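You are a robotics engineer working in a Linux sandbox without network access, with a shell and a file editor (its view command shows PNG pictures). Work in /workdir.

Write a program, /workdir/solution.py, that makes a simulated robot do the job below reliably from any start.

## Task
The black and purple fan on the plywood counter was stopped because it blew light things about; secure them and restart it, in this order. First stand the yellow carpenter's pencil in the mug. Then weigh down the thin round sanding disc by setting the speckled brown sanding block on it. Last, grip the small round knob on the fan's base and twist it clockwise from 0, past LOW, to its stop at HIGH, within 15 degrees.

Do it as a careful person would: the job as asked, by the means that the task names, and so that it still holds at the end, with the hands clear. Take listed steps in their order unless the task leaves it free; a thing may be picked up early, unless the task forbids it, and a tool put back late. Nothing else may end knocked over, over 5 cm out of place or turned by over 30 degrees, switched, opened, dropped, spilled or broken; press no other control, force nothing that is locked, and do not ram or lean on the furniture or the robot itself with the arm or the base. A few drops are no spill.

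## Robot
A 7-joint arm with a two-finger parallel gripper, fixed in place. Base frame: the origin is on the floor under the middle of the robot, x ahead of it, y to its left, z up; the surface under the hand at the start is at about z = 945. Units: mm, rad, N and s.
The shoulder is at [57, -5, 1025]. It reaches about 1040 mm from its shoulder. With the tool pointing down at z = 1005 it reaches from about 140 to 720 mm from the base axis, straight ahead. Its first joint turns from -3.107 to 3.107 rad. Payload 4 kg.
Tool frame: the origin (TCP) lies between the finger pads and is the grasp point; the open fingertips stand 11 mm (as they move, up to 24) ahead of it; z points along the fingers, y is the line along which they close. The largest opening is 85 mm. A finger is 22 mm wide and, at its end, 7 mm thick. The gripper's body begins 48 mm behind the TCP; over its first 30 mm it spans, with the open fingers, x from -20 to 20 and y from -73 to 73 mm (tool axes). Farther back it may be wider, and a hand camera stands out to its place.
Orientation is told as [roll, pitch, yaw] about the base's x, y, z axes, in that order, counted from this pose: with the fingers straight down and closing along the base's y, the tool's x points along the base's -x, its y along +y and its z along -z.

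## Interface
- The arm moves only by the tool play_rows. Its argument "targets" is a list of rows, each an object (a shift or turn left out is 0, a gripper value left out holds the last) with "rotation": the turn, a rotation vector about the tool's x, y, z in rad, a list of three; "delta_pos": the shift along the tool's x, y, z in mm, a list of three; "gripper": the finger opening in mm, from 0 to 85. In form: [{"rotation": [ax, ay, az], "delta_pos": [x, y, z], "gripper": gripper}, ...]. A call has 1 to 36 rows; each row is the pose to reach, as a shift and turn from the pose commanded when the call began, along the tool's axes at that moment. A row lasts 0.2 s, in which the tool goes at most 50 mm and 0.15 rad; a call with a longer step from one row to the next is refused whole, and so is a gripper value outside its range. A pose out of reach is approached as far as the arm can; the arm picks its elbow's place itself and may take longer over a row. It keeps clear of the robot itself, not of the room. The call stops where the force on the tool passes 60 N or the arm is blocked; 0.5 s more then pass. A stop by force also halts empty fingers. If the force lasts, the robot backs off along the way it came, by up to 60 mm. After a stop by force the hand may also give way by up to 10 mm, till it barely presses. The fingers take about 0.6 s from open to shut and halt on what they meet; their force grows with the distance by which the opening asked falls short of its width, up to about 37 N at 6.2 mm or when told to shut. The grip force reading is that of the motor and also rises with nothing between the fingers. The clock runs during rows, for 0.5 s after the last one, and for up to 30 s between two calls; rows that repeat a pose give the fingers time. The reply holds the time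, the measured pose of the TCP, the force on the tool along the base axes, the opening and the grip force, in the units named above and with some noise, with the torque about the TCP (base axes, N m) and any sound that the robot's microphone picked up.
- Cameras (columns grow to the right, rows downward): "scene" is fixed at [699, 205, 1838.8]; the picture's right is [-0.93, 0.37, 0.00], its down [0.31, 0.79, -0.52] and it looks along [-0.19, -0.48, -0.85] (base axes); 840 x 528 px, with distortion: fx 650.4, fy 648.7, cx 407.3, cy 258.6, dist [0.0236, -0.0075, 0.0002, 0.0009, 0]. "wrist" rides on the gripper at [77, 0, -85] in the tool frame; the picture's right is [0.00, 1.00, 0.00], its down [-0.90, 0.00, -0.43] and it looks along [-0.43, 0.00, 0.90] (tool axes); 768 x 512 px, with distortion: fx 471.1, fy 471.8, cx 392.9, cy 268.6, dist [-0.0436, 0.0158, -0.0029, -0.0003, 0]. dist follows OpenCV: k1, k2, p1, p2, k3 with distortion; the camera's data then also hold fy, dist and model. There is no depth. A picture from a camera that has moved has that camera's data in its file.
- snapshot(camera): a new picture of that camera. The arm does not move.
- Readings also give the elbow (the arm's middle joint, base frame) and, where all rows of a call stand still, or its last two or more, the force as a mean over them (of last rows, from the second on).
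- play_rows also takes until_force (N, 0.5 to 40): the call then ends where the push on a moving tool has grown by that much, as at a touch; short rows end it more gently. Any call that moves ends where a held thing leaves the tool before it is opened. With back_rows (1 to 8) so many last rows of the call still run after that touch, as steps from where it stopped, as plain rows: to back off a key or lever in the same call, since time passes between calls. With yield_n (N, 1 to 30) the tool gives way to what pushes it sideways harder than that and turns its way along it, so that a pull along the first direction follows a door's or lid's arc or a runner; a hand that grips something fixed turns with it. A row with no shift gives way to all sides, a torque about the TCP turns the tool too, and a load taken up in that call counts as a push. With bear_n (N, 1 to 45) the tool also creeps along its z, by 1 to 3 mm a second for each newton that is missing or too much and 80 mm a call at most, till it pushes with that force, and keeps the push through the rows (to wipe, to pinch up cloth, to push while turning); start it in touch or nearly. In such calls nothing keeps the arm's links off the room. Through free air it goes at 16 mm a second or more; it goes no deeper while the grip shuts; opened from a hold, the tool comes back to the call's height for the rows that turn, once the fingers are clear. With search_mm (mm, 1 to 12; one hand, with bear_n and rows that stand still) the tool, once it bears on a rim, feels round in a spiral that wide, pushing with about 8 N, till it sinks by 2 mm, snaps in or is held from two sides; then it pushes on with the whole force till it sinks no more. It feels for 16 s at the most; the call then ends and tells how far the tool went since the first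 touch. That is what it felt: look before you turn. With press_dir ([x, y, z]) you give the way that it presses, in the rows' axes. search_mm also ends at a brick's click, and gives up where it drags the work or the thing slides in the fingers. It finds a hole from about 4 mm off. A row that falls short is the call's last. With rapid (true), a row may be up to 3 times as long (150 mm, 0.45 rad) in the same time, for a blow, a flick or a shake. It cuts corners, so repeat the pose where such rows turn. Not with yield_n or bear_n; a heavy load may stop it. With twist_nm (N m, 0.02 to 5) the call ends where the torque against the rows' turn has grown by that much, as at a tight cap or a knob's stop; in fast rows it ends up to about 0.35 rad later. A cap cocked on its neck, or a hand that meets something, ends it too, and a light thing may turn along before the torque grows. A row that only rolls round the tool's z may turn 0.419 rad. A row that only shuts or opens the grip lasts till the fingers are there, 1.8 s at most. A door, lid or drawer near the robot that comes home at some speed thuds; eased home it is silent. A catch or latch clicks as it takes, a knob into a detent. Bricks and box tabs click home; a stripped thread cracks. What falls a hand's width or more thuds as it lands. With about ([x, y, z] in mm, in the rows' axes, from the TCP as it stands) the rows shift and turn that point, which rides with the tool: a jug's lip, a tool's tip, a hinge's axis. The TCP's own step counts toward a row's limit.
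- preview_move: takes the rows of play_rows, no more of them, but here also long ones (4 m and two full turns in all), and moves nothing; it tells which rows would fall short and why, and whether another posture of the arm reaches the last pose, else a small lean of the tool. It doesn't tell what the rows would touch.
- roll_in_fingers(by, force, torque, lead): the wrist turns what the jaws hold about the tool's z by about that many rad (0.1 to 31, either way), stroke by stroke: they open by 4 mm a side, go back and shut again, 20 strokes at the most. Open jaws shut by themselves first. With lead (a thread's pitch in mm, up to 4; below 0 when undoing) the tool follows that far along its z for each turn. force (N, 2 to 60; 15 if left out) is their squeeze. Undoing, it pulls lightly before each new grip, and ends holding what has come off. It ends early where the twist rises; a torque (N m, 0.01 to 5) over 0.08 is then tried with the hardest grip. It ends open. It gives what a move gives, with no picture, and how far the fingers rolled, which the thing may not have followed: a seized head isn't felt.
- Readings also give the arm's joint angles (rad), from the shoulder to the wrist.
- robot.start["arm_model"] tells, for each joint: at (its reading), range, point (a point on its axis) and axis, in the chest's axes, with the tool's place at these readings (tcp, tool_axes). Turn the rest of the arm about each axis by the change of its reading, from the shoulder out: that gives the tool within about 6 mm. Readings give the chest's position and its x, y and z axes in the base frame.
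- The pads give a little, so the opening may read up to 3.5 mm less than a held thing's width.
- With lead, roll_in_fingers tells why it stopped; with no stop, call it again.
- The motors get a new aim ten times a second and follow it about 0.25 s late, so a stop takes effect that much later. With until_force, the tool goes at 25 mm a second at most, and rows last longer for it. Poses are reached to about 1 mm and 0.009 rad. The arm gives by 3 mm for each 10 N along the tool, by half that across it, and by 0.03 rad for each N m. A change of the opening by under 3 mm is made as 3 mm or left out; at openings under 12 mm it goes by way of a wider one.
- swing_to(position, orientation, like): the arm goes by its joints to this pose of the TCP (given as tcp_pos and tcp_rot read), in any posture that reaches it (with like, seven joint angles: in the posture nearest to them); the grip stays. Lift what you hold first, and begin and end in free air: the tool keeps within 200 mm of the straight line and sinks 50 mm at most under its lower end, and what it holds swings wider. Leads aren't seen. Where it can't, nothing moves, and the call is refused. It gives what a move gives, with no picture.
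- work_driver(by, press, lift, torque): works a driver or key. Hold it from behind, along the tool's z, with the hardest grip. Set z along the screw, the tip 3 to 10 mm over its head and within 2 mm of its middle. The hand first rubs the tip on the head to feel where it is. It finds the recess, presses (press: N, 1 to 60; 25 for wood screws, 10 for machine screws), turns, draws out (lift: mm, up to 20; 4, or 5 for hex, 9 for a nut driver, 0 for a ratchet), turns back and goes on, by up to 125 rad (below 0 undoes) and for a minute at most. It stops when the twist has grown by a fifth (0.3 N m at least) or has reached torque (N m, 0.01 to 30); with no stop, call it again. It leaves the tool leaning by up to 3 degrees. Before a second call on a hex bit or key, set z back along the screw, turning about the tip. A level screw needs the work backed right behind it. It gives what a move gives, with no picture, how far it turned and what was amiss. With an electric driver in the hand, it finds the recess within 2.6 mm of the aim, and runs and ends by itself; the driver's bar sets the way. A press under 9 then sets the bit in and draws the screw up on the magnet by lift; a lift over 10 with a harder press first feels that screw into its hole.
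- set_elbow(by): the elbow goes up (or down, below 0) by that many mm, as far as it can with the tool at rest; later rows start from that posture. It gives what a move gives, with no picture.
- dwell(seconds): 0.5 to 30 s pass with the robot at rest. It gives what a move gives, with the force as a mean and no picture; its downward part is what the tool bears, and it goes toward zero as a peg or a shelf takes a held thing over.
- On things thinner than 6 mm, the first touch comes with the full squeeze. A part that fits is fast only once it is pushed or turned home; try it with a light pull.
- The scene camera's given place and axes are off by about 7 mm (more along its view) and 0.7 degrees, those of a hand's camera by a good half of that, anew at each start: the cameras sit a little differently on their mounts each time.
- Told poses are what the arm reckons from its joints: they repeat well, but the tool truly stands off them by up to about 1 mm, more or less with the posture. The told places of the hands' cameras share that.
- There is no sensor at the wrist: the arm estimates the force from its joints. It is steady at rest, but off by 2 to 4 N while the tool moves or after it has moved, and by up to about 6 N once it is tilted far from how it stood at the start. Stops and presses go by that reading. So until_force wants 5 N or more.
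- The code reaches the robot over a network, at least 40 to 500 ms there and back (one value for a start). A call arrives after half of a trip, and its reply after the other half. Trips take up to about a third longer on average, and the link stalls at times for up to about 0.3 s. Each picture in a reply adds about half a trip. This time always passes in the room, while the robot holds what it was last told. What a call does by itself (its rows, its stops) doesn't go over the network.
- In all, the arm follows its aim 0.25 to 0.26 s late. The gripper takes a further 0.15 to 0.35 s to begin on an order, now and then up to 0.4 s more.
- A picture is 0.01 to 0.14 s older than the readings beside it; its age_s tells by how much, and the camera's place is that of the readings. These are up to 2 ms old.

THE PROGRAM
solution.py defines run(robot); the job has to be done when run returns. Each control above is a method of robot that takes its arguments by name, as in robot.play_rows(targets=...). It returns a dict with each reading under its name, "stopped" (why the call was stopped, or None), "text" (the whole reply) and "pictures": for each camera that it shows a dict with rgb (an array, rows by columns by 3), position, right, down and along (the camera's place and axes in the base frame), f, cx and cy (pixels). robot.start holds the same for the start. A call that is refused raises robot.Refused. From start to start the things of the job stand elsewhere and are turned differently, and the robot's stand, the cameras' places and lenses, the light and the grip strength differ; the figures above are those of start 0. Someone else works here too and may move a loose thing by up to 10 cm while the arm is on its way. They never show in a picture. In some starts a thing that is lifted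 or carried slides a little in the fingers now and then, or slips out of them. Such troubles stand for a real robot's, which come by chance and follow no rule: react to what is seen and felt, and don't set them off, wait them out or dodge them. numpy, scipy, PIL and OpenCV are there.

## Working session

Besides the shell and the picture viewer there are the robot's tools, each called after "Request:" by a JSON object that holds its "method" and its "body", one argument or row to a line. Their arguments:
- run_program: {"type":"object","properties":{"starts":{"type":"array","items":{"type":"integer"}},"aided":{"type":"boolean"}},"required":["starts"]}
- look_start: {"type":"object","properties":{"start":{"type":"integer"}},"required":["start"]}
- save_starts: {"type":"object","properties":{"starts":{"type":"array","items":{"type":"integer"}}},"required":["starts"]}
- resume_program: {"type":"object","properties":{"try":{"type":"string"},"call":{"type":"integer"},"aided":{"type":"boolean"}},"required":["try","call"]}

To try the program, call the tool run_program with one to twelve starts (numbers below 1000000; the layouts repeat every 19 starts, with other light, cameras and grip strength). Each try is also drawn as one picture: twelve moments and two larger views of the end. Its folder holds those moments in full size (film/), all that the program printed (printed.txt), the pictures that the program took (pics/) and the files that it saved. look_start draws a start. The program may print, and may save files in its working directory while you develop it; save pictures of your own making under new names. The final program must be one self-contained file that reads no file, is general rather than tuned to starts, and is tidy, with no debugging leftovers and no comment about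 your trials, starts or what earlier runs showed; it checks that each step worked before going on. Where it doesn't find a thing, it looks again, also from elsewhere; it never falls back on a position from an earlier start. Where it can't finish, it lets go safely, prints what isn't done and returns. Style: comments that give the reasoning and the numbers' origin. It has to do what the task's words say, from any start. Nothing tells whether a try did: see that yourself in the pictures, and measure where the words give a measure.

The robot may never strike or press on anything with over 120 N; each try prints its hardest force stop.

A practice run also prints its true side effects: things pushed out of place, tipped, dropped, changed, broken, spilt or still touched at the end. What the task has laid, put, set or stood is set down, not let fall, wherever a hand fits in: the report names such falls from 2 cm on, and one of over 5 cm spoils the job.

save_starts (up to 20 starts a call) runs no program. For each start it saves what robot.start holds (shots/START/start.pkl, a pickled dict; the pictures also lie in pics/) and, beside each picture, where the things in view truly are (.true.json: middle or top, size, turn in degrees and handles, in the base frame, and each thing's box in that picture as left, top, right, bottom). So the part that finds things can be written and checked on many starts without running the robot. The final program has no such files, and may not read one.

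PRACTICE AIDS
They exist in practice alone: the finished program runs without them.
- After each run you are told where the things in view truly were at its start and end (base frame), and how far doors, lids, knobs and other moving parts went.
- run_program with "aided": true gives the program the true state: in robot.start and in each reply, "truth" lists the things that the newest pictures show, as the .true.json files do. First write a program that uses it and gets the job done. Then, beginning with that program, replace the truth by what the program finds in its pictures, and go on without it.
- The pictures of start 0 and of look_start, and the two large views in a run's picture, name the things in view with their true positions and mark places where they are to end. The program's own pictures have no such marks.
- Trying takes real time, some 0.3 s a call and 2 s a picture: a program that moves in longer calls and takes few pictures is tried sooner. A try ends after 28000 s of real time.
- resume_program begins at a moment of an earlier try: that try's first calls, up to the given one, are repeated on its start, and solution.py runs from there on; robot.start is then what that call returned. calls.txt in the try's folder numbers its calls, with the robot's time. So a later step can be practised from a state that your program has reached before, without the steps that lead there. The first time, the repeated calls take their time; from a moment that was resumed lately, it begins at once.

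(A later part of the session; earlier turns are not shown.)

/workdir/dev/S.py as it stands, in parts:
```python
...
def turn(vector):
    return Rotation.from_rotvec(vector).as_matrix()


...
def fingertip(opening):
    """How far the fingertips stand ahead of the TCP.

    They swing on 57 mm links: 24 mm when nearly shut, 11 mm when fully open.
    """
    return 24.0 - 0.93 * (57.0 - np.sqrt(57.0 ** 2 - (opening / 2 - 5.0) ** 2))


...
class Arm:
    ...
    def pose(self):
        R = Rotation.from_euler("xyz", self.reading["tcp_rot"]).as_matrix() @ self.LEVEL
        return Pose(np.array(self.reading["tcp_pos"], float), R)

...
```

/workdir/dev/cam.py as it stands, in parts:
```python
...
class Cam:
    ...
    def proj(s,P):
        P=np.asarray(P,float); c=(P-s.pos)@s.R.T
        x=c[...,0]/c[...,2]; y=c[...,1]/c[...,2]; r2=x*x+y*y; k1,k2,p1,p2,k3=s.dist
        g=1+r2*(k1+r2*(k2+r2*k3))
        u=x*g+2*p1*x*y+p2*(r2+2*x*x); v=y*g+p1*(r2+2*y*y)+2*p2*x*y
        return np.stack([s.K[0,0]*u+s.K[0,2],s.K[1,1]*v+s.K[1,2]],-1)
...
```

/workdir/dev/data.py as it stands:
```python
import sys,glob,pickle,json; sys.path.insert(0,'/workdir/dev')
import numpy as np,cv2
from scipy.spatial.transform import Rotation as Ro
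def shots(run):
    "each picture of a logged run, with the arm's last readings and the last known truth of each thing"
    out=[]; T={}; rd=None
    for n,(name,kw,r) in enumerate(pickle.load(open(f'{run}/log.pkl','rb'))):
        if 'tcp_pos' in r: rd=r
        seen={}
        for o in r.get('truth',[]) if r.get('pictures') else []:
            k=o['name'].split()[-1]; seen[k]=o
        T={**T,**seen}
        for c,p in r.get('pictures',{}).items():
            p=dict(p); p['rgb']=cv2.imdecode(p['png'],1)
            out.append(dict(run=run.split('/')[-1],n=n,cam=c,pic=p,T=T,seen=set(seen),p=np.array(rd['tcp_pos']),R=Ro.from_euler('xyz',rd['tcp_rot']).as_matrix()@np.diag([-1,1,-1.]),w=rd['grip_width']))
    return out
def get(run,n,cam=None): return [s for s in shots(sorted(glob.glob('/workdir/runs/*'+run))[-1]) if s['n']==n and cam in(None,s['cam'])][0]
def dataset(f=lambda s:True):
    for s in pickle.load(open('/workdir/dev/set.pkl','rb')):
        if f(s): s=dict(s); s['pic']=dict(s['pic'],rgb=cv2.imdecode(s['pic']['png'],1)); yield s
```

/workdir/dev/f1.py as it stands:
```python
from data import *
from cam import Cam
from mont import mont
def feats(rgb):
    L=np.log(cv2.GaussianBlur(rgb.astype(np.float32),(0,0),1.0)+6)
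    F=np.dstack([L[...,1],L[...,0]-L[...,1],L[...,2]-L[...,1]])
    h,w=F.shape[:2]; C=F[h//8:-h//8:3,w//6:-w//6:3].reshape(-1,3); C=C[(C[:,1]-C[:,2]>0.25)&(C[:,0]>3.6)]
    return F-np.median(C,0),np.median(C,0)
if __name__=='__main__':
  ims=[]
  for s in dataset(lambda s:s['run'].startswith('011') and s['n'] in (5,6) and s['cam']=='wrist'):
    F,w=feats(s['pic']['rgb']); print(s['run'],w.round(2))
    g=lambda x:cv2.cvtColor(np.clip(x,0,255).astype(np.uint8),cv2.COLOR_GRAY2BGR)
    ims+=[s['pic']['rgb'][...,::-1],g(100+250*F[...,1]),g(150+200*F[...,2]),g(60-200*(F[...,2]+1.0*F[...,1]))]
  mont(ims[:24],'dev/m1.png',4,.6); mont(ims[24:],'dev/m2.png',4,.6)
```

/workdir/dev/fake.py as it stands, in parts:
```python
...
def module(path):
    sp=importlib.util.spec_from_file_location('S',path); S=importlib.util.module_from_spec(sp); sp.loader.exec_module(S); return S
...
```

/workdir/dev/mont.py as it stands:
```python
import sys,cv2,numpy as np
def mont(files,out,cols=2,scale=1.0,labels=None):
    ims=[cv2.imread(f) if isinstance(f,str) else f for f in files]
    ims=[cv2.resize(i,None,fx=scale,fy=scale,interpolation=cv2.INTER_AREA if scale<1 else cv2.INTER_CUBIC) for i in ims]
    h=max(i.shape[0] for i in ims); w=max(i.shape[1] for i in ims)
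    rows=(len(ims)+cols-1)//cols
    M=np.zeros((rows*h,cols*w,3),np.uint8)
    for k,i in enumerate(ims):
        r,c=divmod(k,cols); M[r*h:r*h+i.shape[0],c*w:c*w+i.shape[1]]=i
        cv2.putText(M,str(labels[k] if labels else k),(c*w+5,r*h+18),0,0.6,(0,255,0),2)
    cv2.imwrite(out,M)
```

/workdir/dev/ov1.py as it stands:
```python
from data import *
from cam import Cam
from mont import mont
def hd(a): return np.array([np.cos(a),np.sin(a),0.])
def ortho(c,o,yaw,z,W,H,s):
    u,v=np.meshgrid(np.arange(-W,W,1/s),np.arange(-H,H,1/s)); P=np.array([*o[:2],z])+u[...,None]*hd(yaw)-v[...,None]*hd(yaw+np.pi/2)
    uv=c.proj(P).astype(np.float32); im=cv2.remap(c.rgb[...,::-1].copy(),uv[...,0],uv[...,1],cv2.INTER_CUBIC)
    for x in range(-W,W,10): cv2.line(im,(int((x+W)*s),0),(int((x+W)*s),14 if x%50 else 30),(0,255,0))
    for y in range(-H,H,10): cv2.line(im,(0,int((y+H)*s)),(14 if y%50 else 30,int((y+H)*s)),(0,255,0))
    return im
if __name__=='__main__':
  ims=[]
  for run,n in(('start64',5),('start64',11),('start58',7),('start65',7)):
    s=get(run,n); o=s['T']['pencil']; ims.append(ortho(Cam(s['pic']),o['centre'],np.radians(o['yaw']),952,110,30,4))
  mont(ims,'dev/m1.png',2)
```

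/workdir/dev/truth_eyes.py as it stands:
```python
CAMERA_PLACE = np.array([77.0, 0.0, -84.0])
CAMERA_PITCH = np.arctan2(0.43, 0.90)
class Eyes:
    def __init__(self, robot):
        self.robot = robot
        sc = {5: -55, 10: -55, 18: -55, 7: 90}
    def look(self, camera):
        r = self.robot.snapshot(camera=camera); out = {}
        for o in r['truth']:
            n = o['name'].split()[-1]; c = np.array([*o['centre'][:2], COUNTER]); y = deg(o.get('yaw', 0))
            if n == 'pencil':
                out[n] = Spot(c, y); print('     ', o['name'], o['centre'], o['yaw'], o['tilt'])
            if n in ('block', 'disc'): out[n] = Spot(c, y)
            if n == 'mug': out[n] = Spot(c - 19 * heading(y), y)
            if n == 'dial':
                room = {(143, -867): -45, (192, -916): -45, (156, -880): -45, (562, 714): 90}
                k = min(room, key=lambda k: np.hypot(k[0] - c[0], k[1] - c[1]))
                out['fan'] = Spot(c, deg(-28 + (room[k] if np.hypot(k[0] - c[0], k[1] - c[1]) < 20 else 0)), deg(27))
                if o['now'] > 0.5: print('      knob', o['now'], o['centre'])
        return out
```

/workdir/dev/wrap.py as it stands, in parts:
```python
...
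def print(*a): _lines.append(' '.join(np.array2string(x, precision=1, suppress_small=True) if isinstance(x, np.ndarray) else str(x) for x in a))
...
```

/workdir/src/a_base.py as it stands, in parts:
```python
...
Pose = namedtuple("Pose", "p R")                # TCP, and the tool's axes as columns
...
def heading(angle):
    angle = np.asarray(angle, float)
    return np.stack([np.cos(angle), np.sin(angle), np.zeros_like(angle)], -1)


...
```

View /workdir/dev/m1.png

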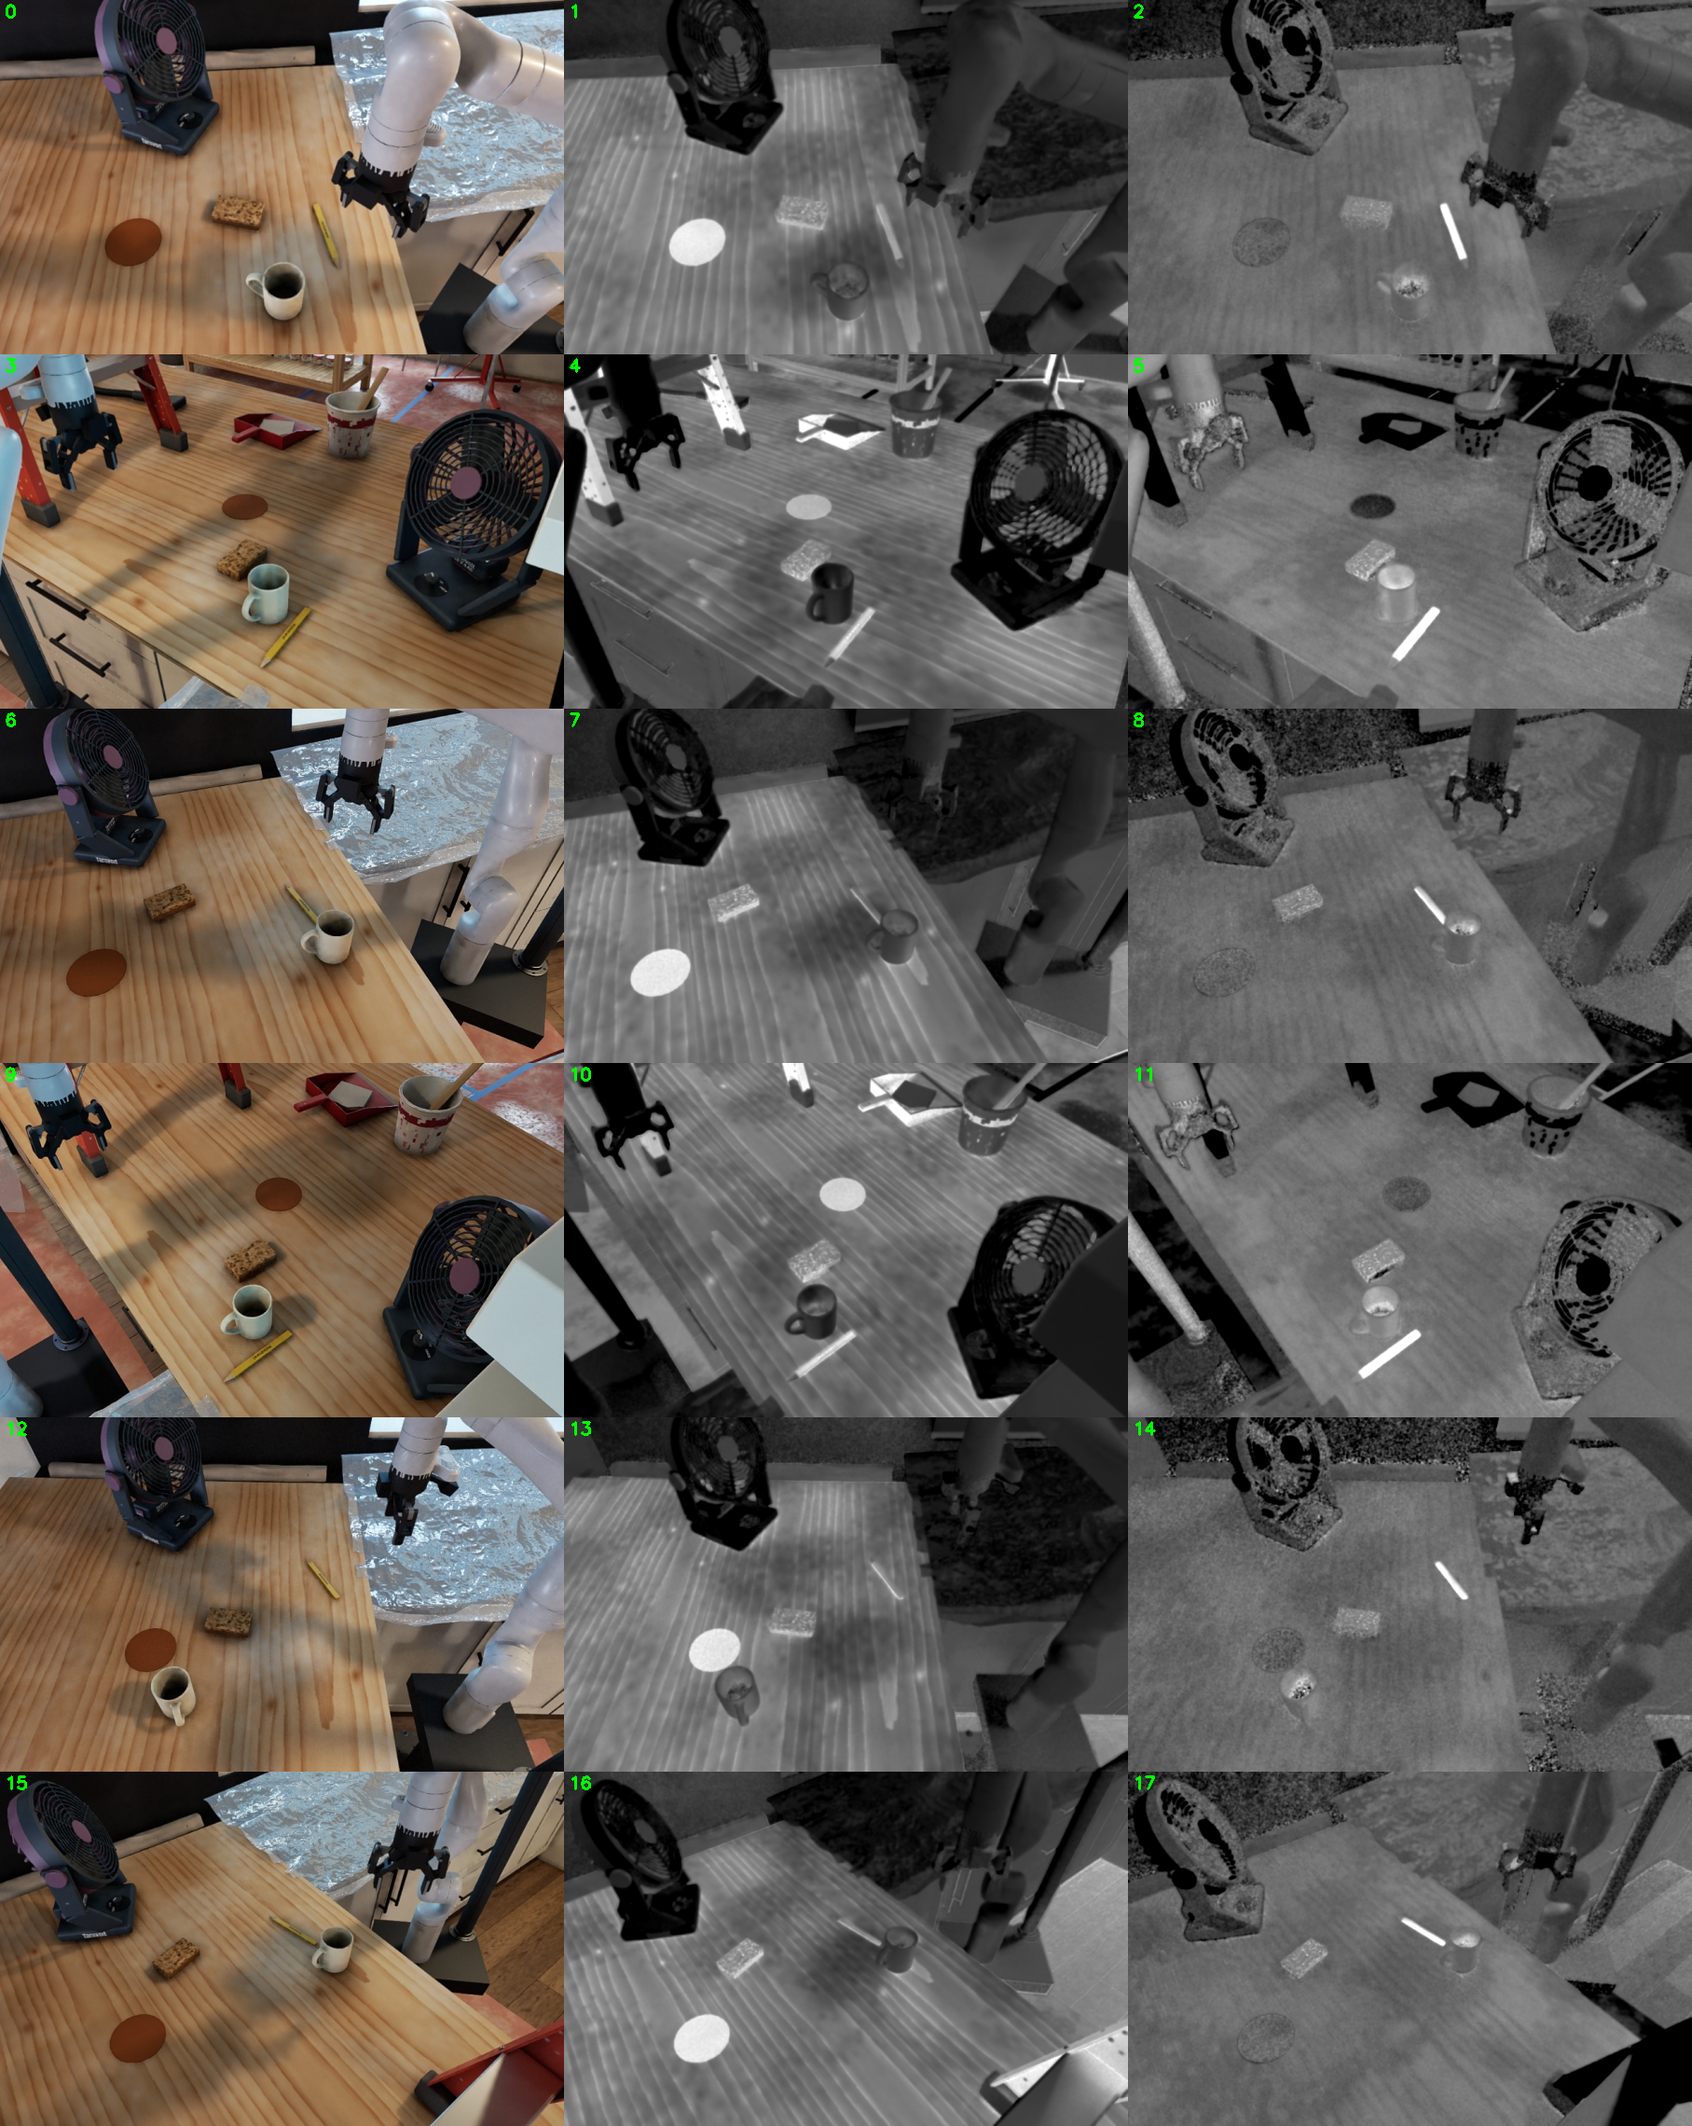

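```bash
cd /workdir && cat > dev/f3.py <<'E'
from f1 import *
import importlib.util
from fake import module
S=module('/workdir/dev/S.py')
ims=[];seen=set()
for s in dataset(lambda s:s['run'] in('011_start58','011_start66') and s['cam']=='wrist'):
    F,w=feats(s['pic']['rgb']); print(s['run'],s['n'],w.round(2),round(-w[1]-w[2],3))
for s in dataset(lambda s:s['run'].startswith('011') and s['n'] in (5,6) and s['cam']=='wrist'):
    c=Cam(s['pic']); im=cv2.resize(np.clip((s['pic']['rgb'][320:,:,::-1]/255.)**0.7*255,0,255).astype(np.uint8),None,fx=1.2,fy=1.2)
    print(((c.pos-s['p'])@s['R']).round(1),(c.R@s['R']).round(3)[2],s['w'],round(s['pic']['f']),round(s['pic']['cx']),round(s['pic']['cy']))
    t=S.fingertip(85)
    for sg in(1,-1):
        for x,y,z in[(11,42.5,t),(11,49.5,t),(-11,42.5,t),(11,42.5,t-37.5),(11,49.5,t-37.5),(-11,42.5,t-37.5)]:
            uv=c.proj(s['p']+s['R']@[x,sg*y,z]); cv2.circle(im,(int(uv[0]*1.2),int((uv[1]-320)*1.2)),2,(0,255,0),-1)
    ims.append(im)
mont(ims,'dev/m1.png',2)
E
cat src/a_base.py dev/truth_eyes.py src/c_arm.py src/d_plan.py src/e_job.py > dev/S.py; python3 dev/f3.py
```

```text
011_start58 0 [ 4.96  0.19 -0.31] 0.118
011_start58 3 [ 4.76  0.22 -0.3 ] 0.083
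011_start58 5 [ 4.87  0.22 -0.33] 0.117
011_start58 7 [ 5.02  0.22 -0.34] 0.122
011_start58 10 [ 4.92  0.25 -0.37] 0.112
011_start58 13 [ 4.76  0.27 -0.41] 0.134
011_start58 20 [ 4.89  0.23 -0.37] 0.135
011_start58 23 [ 4.84  0.21 -0.33] 0.122
011_start58 27 [ 4.96  0.27 -0.36] 0.099
011_start58 30 [ 4.85  0.26 -0.36] 0.104
011_start58 32 [ 4.91  0.26 -0.36] 0.102
011_start58 38 [ 4.87  0.21 -0.34] 0.123
011_start58 40 [ 4.75  0.21 -0.3 ] 0.087
011_start58 42 [ 4.85  0.22 -0.32] 0.104
011_start58 44 [ 4.91  0.23 -0.33] 0.103
011_start58 47 [ 4.84  0.25 -0.34] 0.099
011_start58 51 [ 4.59  0.25 -0.37] 0.119
011_start58 57 [ 4.45  0.25 -0.34] 0.09
011_start58 60 [ 4.61  0.23 -0.32] 0.096
011_start58 62 [ 4.77  0.21 -0.3 ] 0.089
011_start58 64 [ 4.61  0.27 -0.32] 0.053
011_start58 66 [ 4.53  0.23 -0.28] 0.055
011_start58 69 [ 4.71  0.29 -0.35] 0.059
011_start58 74 [ 4.6   0.3  -0.36] 0.061
011_start58 79 [ 4.64  0.29 -0.35] 0.06
011_start58 84 [ 4.51  0.3  -0.36] 0.063
011_start58 89 [ 4.64  0.3  -0.36] 0.061
011_start58 94 [ 4.61  0.29 -0.36] 0.061
011_start58 98 [ 4.6   0.26 -0.31] 0.055
011_start58 100 [ 4.57  0.25 -0.3 ] 0.049
011_start66 0 [ 4.85  0.2  -0.3 ] 0.1
011_start66 5 [ 4.57  0.27 -0.34] 0.063
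011_start66 7 [ 4.78  0.22 -0.31] 0.091
011_start66 9 [ 4.9  0.2 -0.3] 0.097
011_start66 12 [ 4.96  0.19 -0.29] 0.1
011_start66 15 [ 5.01  0.2  -0.3 ] 0.104
011_start66 22 [ 4.96  0.19 -0.3 ] 0.112
011_start66 25 [ 4.65  0.23 -0.32] 0.085
011_start66 29 [ 4.63  0.29 -0.37] 0.078
011_start66 32 [ 4.6   0.27 -0.35] 0.074
011_start66 34 [ 4.52  0.25 -0.33] 0.078
011_start66 41 [ 4.75  0.21 -0.31] 0.095
011_start66 43 [ 4.61  0.28 -0.39] 0.1
011_start66 45 [ 4.59  0.24 -0.32] 0.08
011_start66 47 [ 4.48  0.25 -0.34] 0.088
011_start66 50 [ 4.12  0.29 -0.37] 0.086
011_start66 54 [ 4.41  0.29 -0.39] 0.102
011_start66 60 [ 4.16  0.35 -0.49] 0.131
011_start66 63 [ 4.45  0.3  -0.43] 0.129
011_start66 65 [ 4.69  0.28 -0.38] 0.1
011_start66 68 [ 4.46  0.29 -0.36] 0.063
011_start66 70 [ 4.39  0.31 -0.38] 0.064
011_start66 73 [ 4.46  0.32 -0.39] 0.061
011_start66 78 [ 4.5   0.32 -0.4 ] 0.081
[ 76.8   0.5 -83.6] [-0.43  -0.001  0.903] 85.2 471 393 269
[ 77.    0.4 -83.2] [-0.429  0.001  0.903] 85.1 471 393 269
[ 76.2   0.4 -84.3] [-0.431 -0.     0.903] 85.0 471 393 269
[ 76.    0.2 -83.4] [-0.43   0.     0.903] 85.2 471 393 269
[ 76.4   0.5 -83.6] [-0.431  0.001  0.903] 85.3 471 393 269
[ 76.7   0.1 -83.3] [-0.431  0.     0.903] 85.1 471 393 269
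[ 76.9   0.1 -83.7] [-0.431 -0.     0.902] 85.3 471 393 269
[ 75.8   0.2 -83.3] [-0.431  0.     0.902] 85.3 471 393 269
[ 75.9   0.1 -83.5] [-0.431 -0.002  0.902] 85.3 471 393 269
[ 76.8   0.4 -83.6] [-0.431  0.     0.902] 85.2 471 393 269
[ 76.2  -0.3 -83.4] [-0.43  -0.002  0.903] 85.2 471 393 269
[ 76.8   0.4 -83.5] [-0.431 -0.001  0.903] 85.2 471 393 269
```

View /workdir/dev/m1.png

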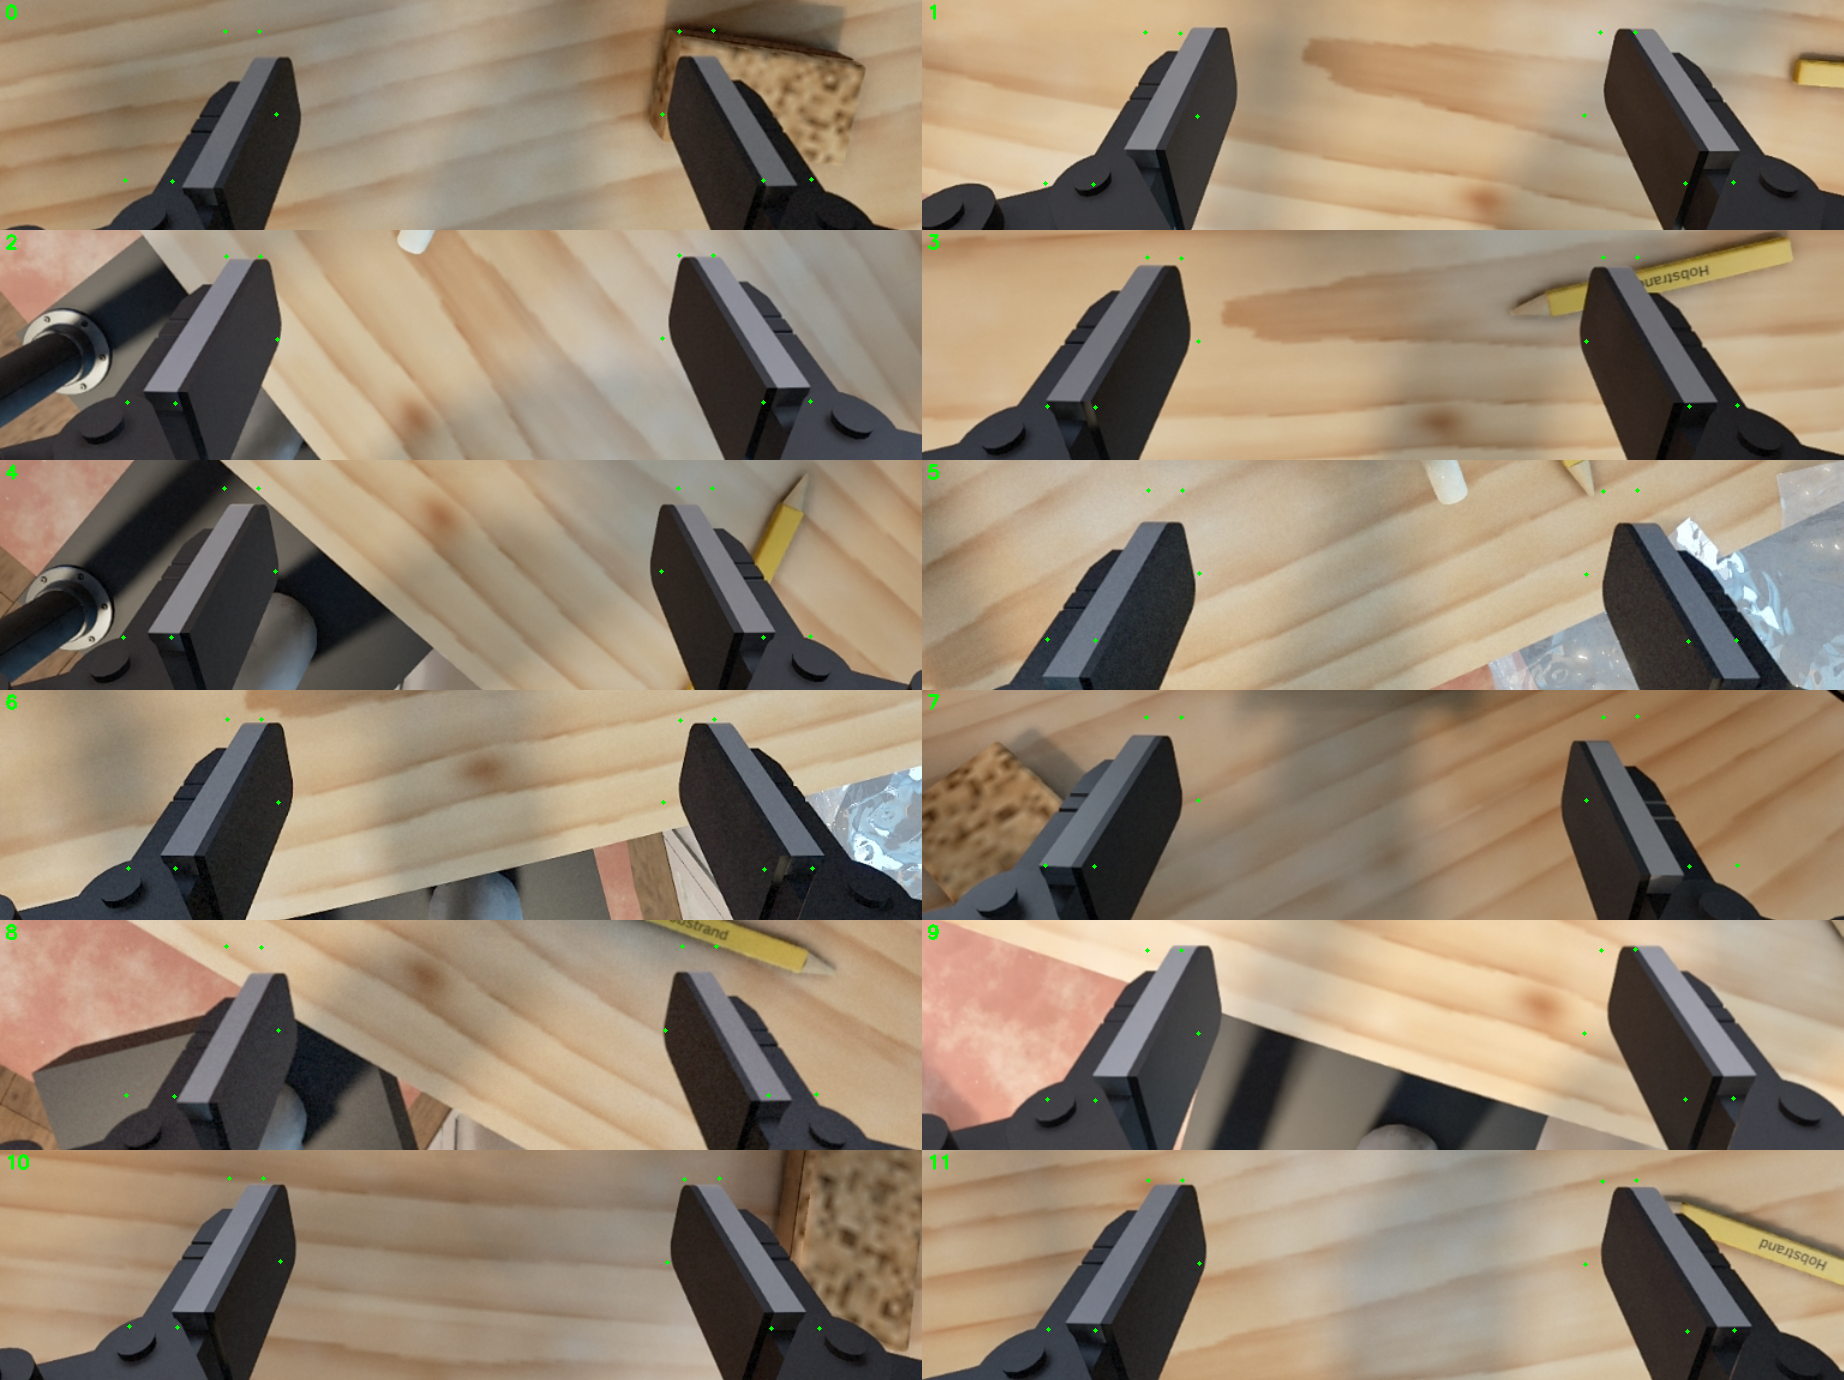

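```bash
cd /workdir && cat > src/b_vision.py <<'E'
# ---------------------------------------------------------------- pictures

CAMERA_PLACE = np.array([77.0, 0.0, -85.0])     # the wrist camera in the tool frame, as given
CAMERA_PITCH = np.arctan2(0.43, 0.90)           # its view leans toward the fingers


def ramp(x, zero, one):
    return np.clip((x - zero) / (one - zero), 0, 1)


class Picture:
    """A camera picture, as layers that tell how much each pixel looks like each thing."""

    def __init__(self, data, shift=0.0, hidden=()):
        """shift corrects the camera's place; hidden lists balls that block its view."""
        self.place = np.array(data["position"]) + shift
        self.axes = np.array([data["right"], data["down"], data["along"]])
        self.focal = np.array([data["f"], data.get("fy", data["f"])])
        self.centre = np.array([data["cx"], data["cy"]])
        self.lens = data.get("dist", np.zeros(5))

        blocked = np.zeros(data["rgb"].shape[:2], np.uint8)
        for *middle, radius in hidden:
            rim = self.pixels(middle + radius * SPHERE)
            if np.isfinite(rim).all():
                cv2.fillConvexPoly(blocked, cv2.convexHull(rim.astype(np.int32)), 1)

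        # Logarithms, less those of the plywood, don't depend on exposure or colour cast.
        # Grain and shadows change "light" and "warm", but leave "green" alone.
        r, g, b = np.log(cv2.GaussianBlur(data["rgb"].astype(np.float32), (0, 0), 1) + 6).transpose(2, 0, 1)
        tone = np.array([g, r - b, 2 * g - r - b])
        wood = (r - b > 0.25) & (g > 3.6) & (tone[2] > -0.05) & (blocked == 0)
        tone -= np.median(tone[:, wood] if wood.any() else tone.reshape(3, -1), axis=1)[:, None, None]
        tone[:, blocked > 0] = np.nan
        light, warm, green = tone
        self.layers = {
            "light": light,
            "pencil": ramp(green, 0.1, 0.65) * ramp(warm, -0.2, 0.1),
            "block": ramp(green, -0.02, 0.16) * ramp(green, 0.45, 0.3) * ramp(warm, -0.15, 0.05),
            "disc": ramp(warm, 0.2, 0.7) * ramp(green, -0.6, -0.35) * ramp(green, 0.35, 0.2),
            "mug": ramp(green - warm, -0.1, 0.7),
            "fan": ramp(light, -0.3, -1.2) * ramp(warm, 0.0, -0.5),
            "purple": ramp(green, -0.1, -0.35) * ramp(warm, 0.1, -0.15),
        }

    def pixels(self, points):
        """Where points appear; NaN for those behind the camera or far outside its view."""
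        own = (points - self.place) @ self.axes.T
        x, y = np.moveaxis(own[..., :2] / np.maximum(own[..., 2:], 1e-3), -1, 0)
        r2 = np.where(x * x + y * y < 2.5, x * x + y * y, np.nan)
        k1, k2, p1, p2, k3 = self.lens
        gain = 1 + r2 * (k1 + r2 * (k2 + r2 * k3)) + 2 * (p1 * y + p2 * x)
        return np.stack([x * gain + p2 * r2, y * gain + p1 * r2], -1) * self.focal + self.centre

    def read(self, layer, points):
        """A layer's values at a table of points; NaN where the camera doesn't see them."""
        where = np.nan_to_num(self.pixels(points), nan=-9).astype(np.float32)
        return cv2.remap(self.layers[layer], where, None, cv2.INTER_LINEAR, borderValue=np.nan)


SPHERE = np.array([v / np.linalg.norm(v) for v in itertools.product((-1, 0, 1), repeat=3) if any(v)])


def mean_seen(values, share=0.5):
    """Mean of each row over what is seen, which shrinks where that is less than the share."""
    return np.nansum(values, -1) / np.maximum(np.isfinite(values).sum(-1), share * values.shape[-1])


def ring(radius, count=40):
    """Points round a circle, and their outward normals."""
    normals = heading(np.arange(count) * 2 * np.pi / count)
    return radius * normals, normals


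def frame(length, width, corner, spacing):
    """Points along the sides of a rectangle, short of its corners, and their outward normals."""
    points, normals = [], []
    for side, (out, along) in enumerate(2 * [(length / 2, width / 2), (width / 2, length / 2)]):
        normal, tangent = heading([side * np.pi / 2, (side + 1) * np.pi / 2])
        for offset in np.linspace(corner - along, along - corner, max(3, int(2 * along / spacing))):
            points.append(out * normal + offset * tangent)
            normals.append(normal)
    return np.array(points), np.array(normals)


def climb(score, guess, step, rounds):
    """Raise score(guesses) on a grid round the best guess so far, twice as fine each round."""
    grid = np.array(list(itertools.product(*[(0, -1, 1, -2, 2) if size else (0,) for size in step])))
    for halved in range(rounds):
        guesses = guess + grid * step / 2 ** halved
        guess = guesses[score(guesses).argmax()]
    return guess


def camera_error(data, pose, opening):
    """How far the wrist camera is off its told place, in the tool frame.

    The light side of each finger's pad shows at a known place in the tool frame.
    """
    picture, tip = Picture(data), fingertip(opening)
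    points, normals = frame(STRIP[0], STRIP[1], 1.0, 2.0)
    points, normals = points[:, ::-1] + [11, opening / 2 + STRIP[2], tip + STRIP[3]], normals[:, ::-1]
    # Toward the tip the strip stands against the background, which may be of any shade.
    backed_by_finger = (points[:, 2] < tip - 12) | (normals[:, 1] < -0.5)
    points, normals = (np.vstack([part[backed_by_finger], part[backed_by_finger] * [1, -1, 1]])
                       for part in (points, normals))
    length = np.abs(normals[:, 2]) > 0.5

    def score(errors, reach):
        inner, outer = (picture.read("light", pose.p + (points + side * reach * normals - errors[:, None]) @ pose.R.T)
                        for side in (-1, 1))
        step = np.tanh(inner - outer)
        return mean_seen(step[:, ~length], 0.8) + 0.3 * mean_seen(step[:, length], 1)

    errors = np.array(list(itertools.product(np.arange(-16, 17, 1.6), repeat=3)))
    error = errors[score(errors, 1.2).argmax()]
    error = climb(lambda e: score(e, 0.8), error, np.full(3, 0.8), 2)
    error = climb(lambda e: score(e, 0.3), error, np.full(3, 0.3), 2)
    return error, score(error[None], 0.5)[0]
STRIP = [37.5, 6.0, 4.0, -18.75]
E
cat > dev/build.sh <<'E'
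cd /workdir; cat src/a_base.py src/b_vision.py src/c_arm.py src/d_plan.py src/e_job.py > dev/S.py
E
sh dev/build.sh; cat > dev/c1.py <<'E'
from data import *
from fake import module
from mont import mont
import time
S=module('/workdir/dev/S.py')
ims=[];E=[]
for s in dataset(lambda s:s['run'].startswith('011') and s['n'] in (0,5,6) and s['cam']=='wrist'):
    t=time.time(); P=S.Pose(s['p'],s['R']); e,sc=S.camera_error(s['pic'],P,s['w']); print(s['run'],s['n'],e.round(1),round(sc,2),round(time.time()-t,2))
    if s['n']==0: continue
    c=S.Picture(s['pic'],s['R']@e); im=cv2.resize(np.clip((s['pic']['rgb'][320:,:,::-1]/255.)**0.7*255,0,255).astype(np.uint8),None,fx=2.4,fy=2.4)
    t=S.fingertip(s['w']); h=s['w']/2
    for sg in(1,-1):
        for x,y,z in[(11,h+1,t),(11,h+7,t),(11,h,t),(-11,h,t),(11,h+1,t-37.5),(11,h+7,t-37.5),(-11,h,t-37.5),(-11,h,t-20)]:
            uv=c.pixels(s['p']+s['R']@[x,sg*y,z])+.5; cv2.circle(im,(int(uv[0]*2.4),int((uv[1]-320)*2.4)),3,(0,255,0),-1)
    ims.append(np.hstack([im[:,200:660],im[:,1250:1710]]))
mont(ims[:8],'dev/m1.png',2)
E
python3 dev/c1.py
```

```text
011_start57 0 [ 8.2 -2.4 -5.2] 0.91 0.32
011_start57 6 [ 7.8 -3.4 -5.7] 0.97 0.24
011_start58 0 [ 3.  -5.8 -4.5] 0.75 0.25
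011_start58 5 [ 2.1 -6.7 -8.4] 0.84 0.27
011_start59 0 [-2.  -0.5 -1.9] 0.83 0.27
011_start59 6 [-1.  -1.1 -1.6] 0.88 0.26
011_start62 0 [-0.8  1.4 -1.4] 0.81 0.26
011_start62 5 [ 0.4  1.7 -1.4] 0.91 0.26
011_start63 0 [ 5.   2.  -5.4] 0.85 0.31
011_start63 5 [ 5.   1.  -5.5] 0.9 0.24
011_start64 0 [ 0.6 -1.4  5.2] 0.89 0.26
011_start64 5 [ 0.9 -1.1  5.4] 0.85 0.25
011_start65 0 [-0.5 -2.5  0.9] 0.72 0.24
011_start65 5 [-0.6 -3.1 -2.1] 0.86 0.24
011_start66 0 [ 3.6  5.7 -2. ] 0.81 0.26
011_start66 5 [ 5.6  4.5 -4.9] 0.7 0.26
011_start67 0 [ 6.8 -2.  -6.6] 0.84 0.26
011_start67 5 [ 8.2 -1.9 -6.3] 0.9 0.28
011_start68 0 [-1.4 -4.4 -3. ] 0.88 0.26
011_start68 5 [-1.6 -5.  -3. ] 0.9 0.27
011_start71 0 [ 1.8 -3.2 -5.3] 0.86 0.26
011_start71 5 [ 3.8 -2.9 -6.5] 0.83 0.26
011_start72 0 [-1.5 -2.2  0.6] 0.78 0.24
011_start72 5 [-1.5 -2.3  0.3] 0.87 0.24
```

View /workdir/dev/m1.png

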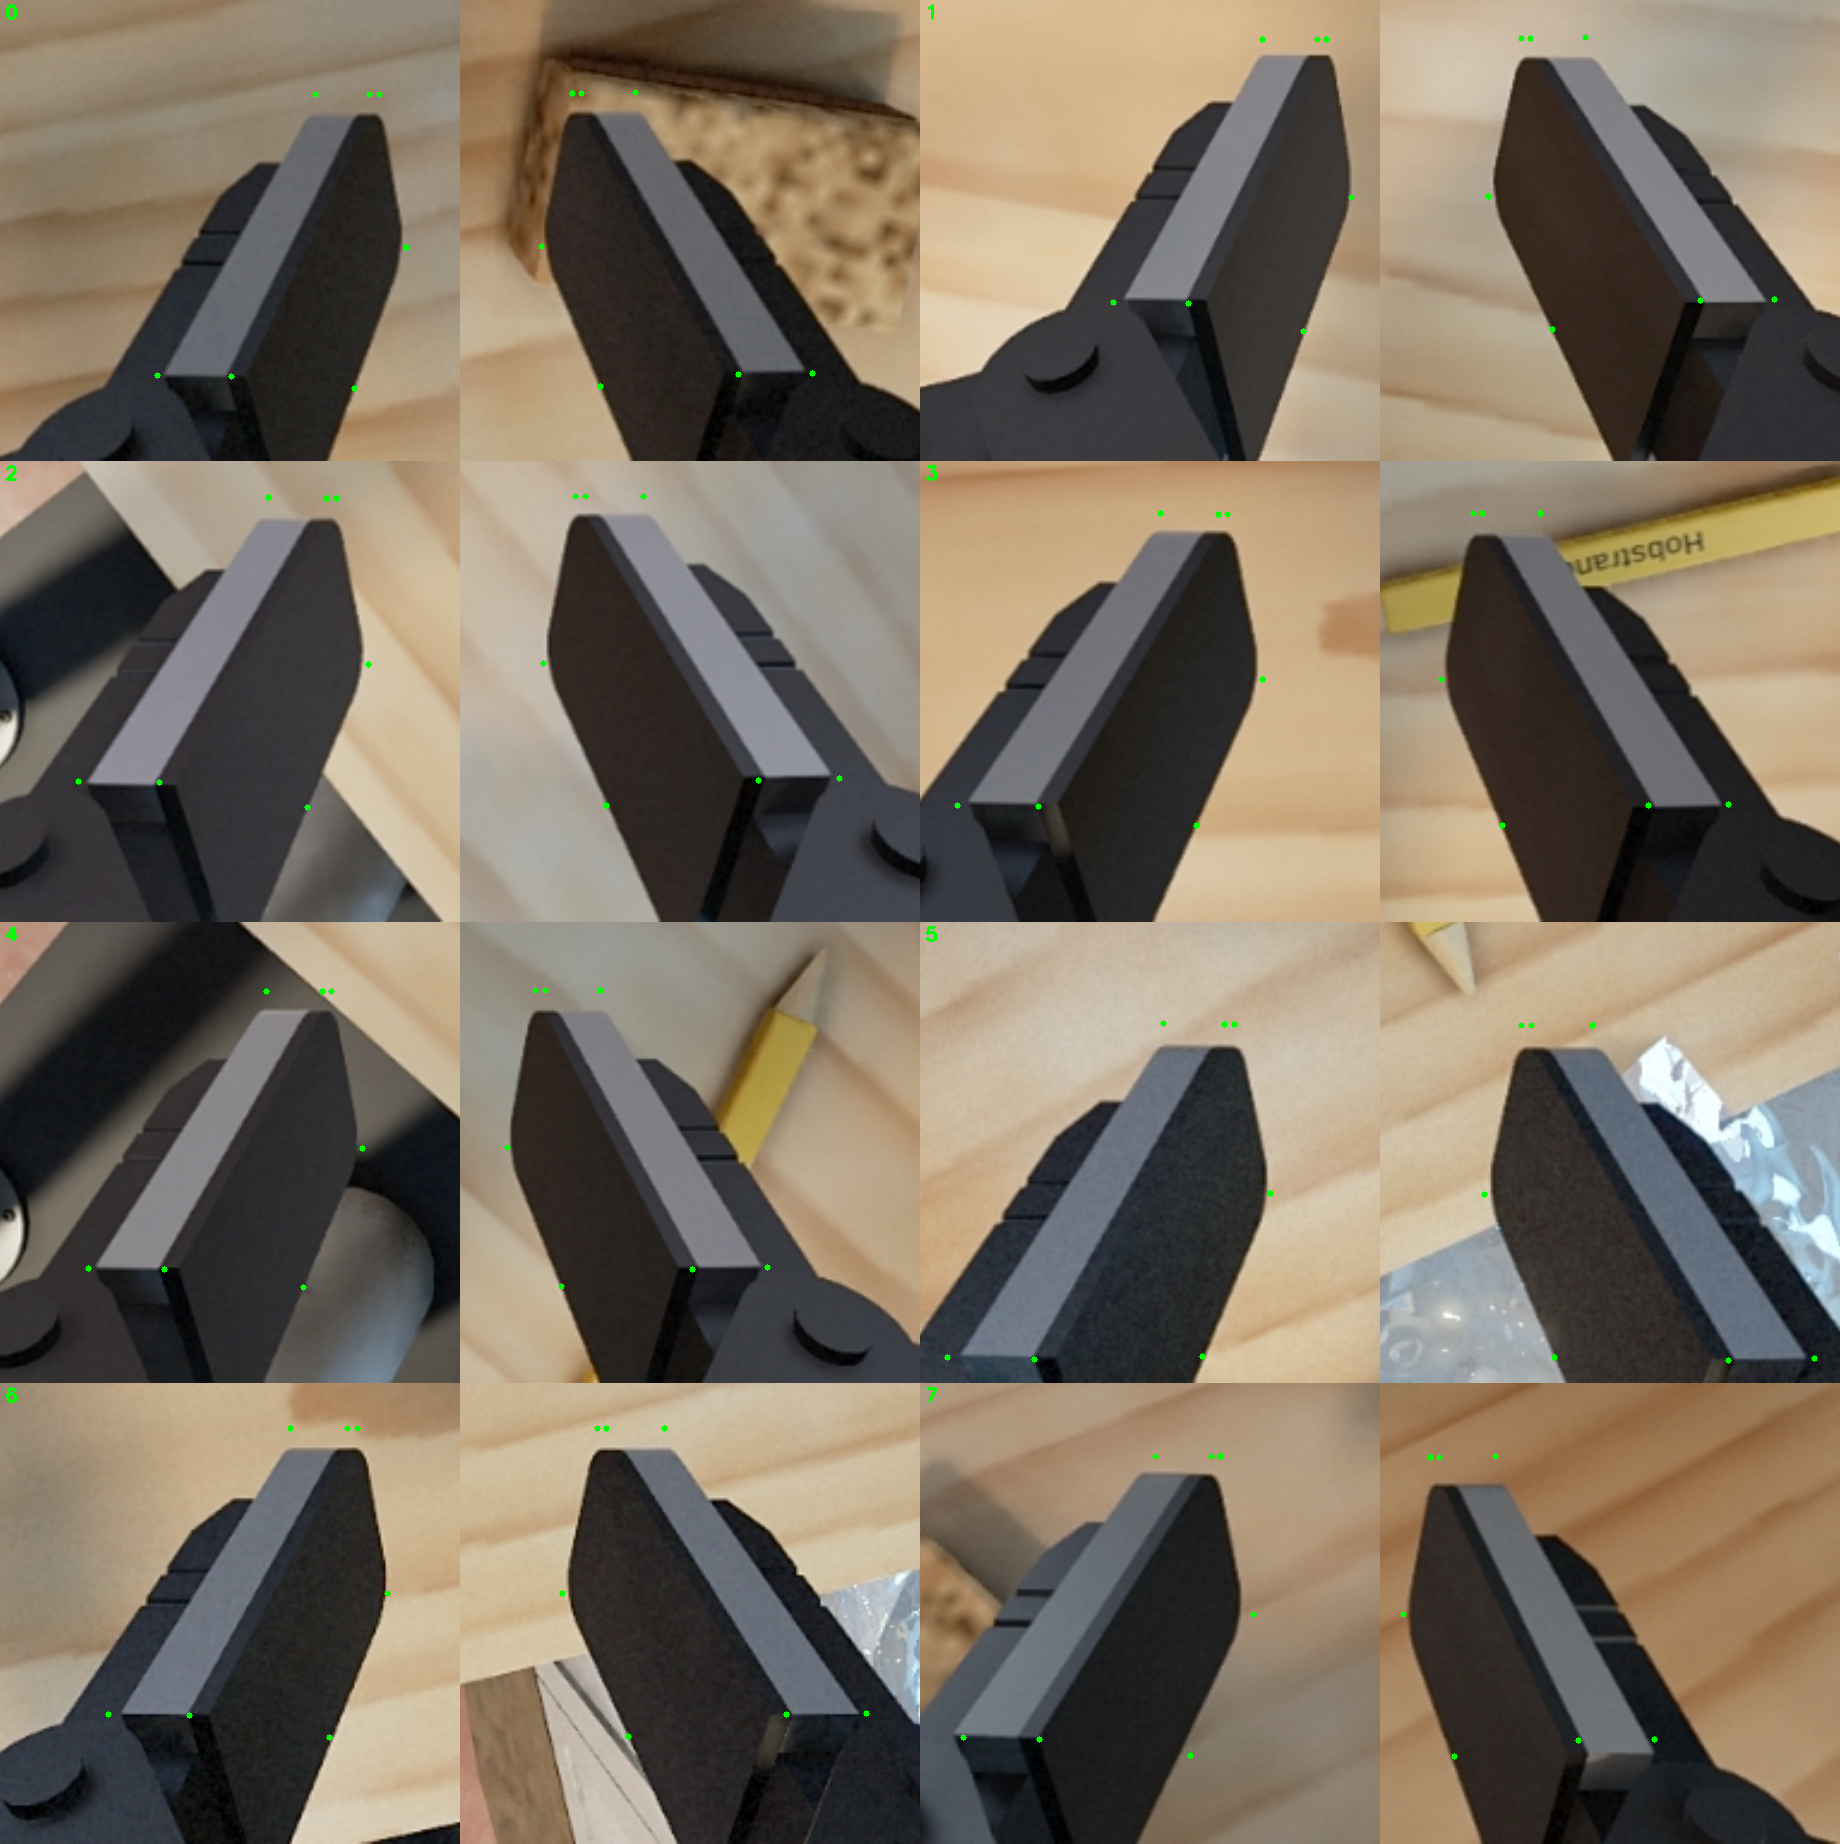

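```bash
cd /workdir && cat > dev/ov2.py <<'E'
from ov1 import *
from fake import module
S=module('/workdir/dev/S.py')
ims=[]
for run,ns in(('start64',(3,66,68)),('start58',(3,64,66))):
    s=get(run,[5,5][0]); e,_=S.camera_error(s['pic'],S.Pose(s['p'],s['R']),s['w'])
    for n in ns:
        s=get(run,n); o=s['T']['dial']; c=Cam(s['pic']); c.pos=c.pos+s['R']@e; c.rgb=np.clip((c.rgb/255.)**0.55*255,0,255).astype(np.uint8)
        yaw=np.radians(-28+(90 if run=='start64' else 0))-np.pi/2
        print(run,n,((c.pos-o['pivot'])@S.turn(yaw*S.UP)).round())
        if n!=ns[2]: ims+=[ortho(c,o['centre'],yaw,z,120,100,1.9) for z in((945,980) if n==ns[0] else (945,))]
        else: ims.append(ortho(c,o['centre'],yaw,1009,30,25,7.6))
mont(ims,'dev/m1.png',4)
E
python3 dev/ov2.py
```

```text
start64 3 [ -12. -285.  366.]
start64 66 [   8. -192.  221.]
start64 68 [  30. -126.  144.]
start58 3 [  -7. -251.  320.]
start58 64 [ -18. -205.  226.]
start58 66 [  13. -142.  150.]
```

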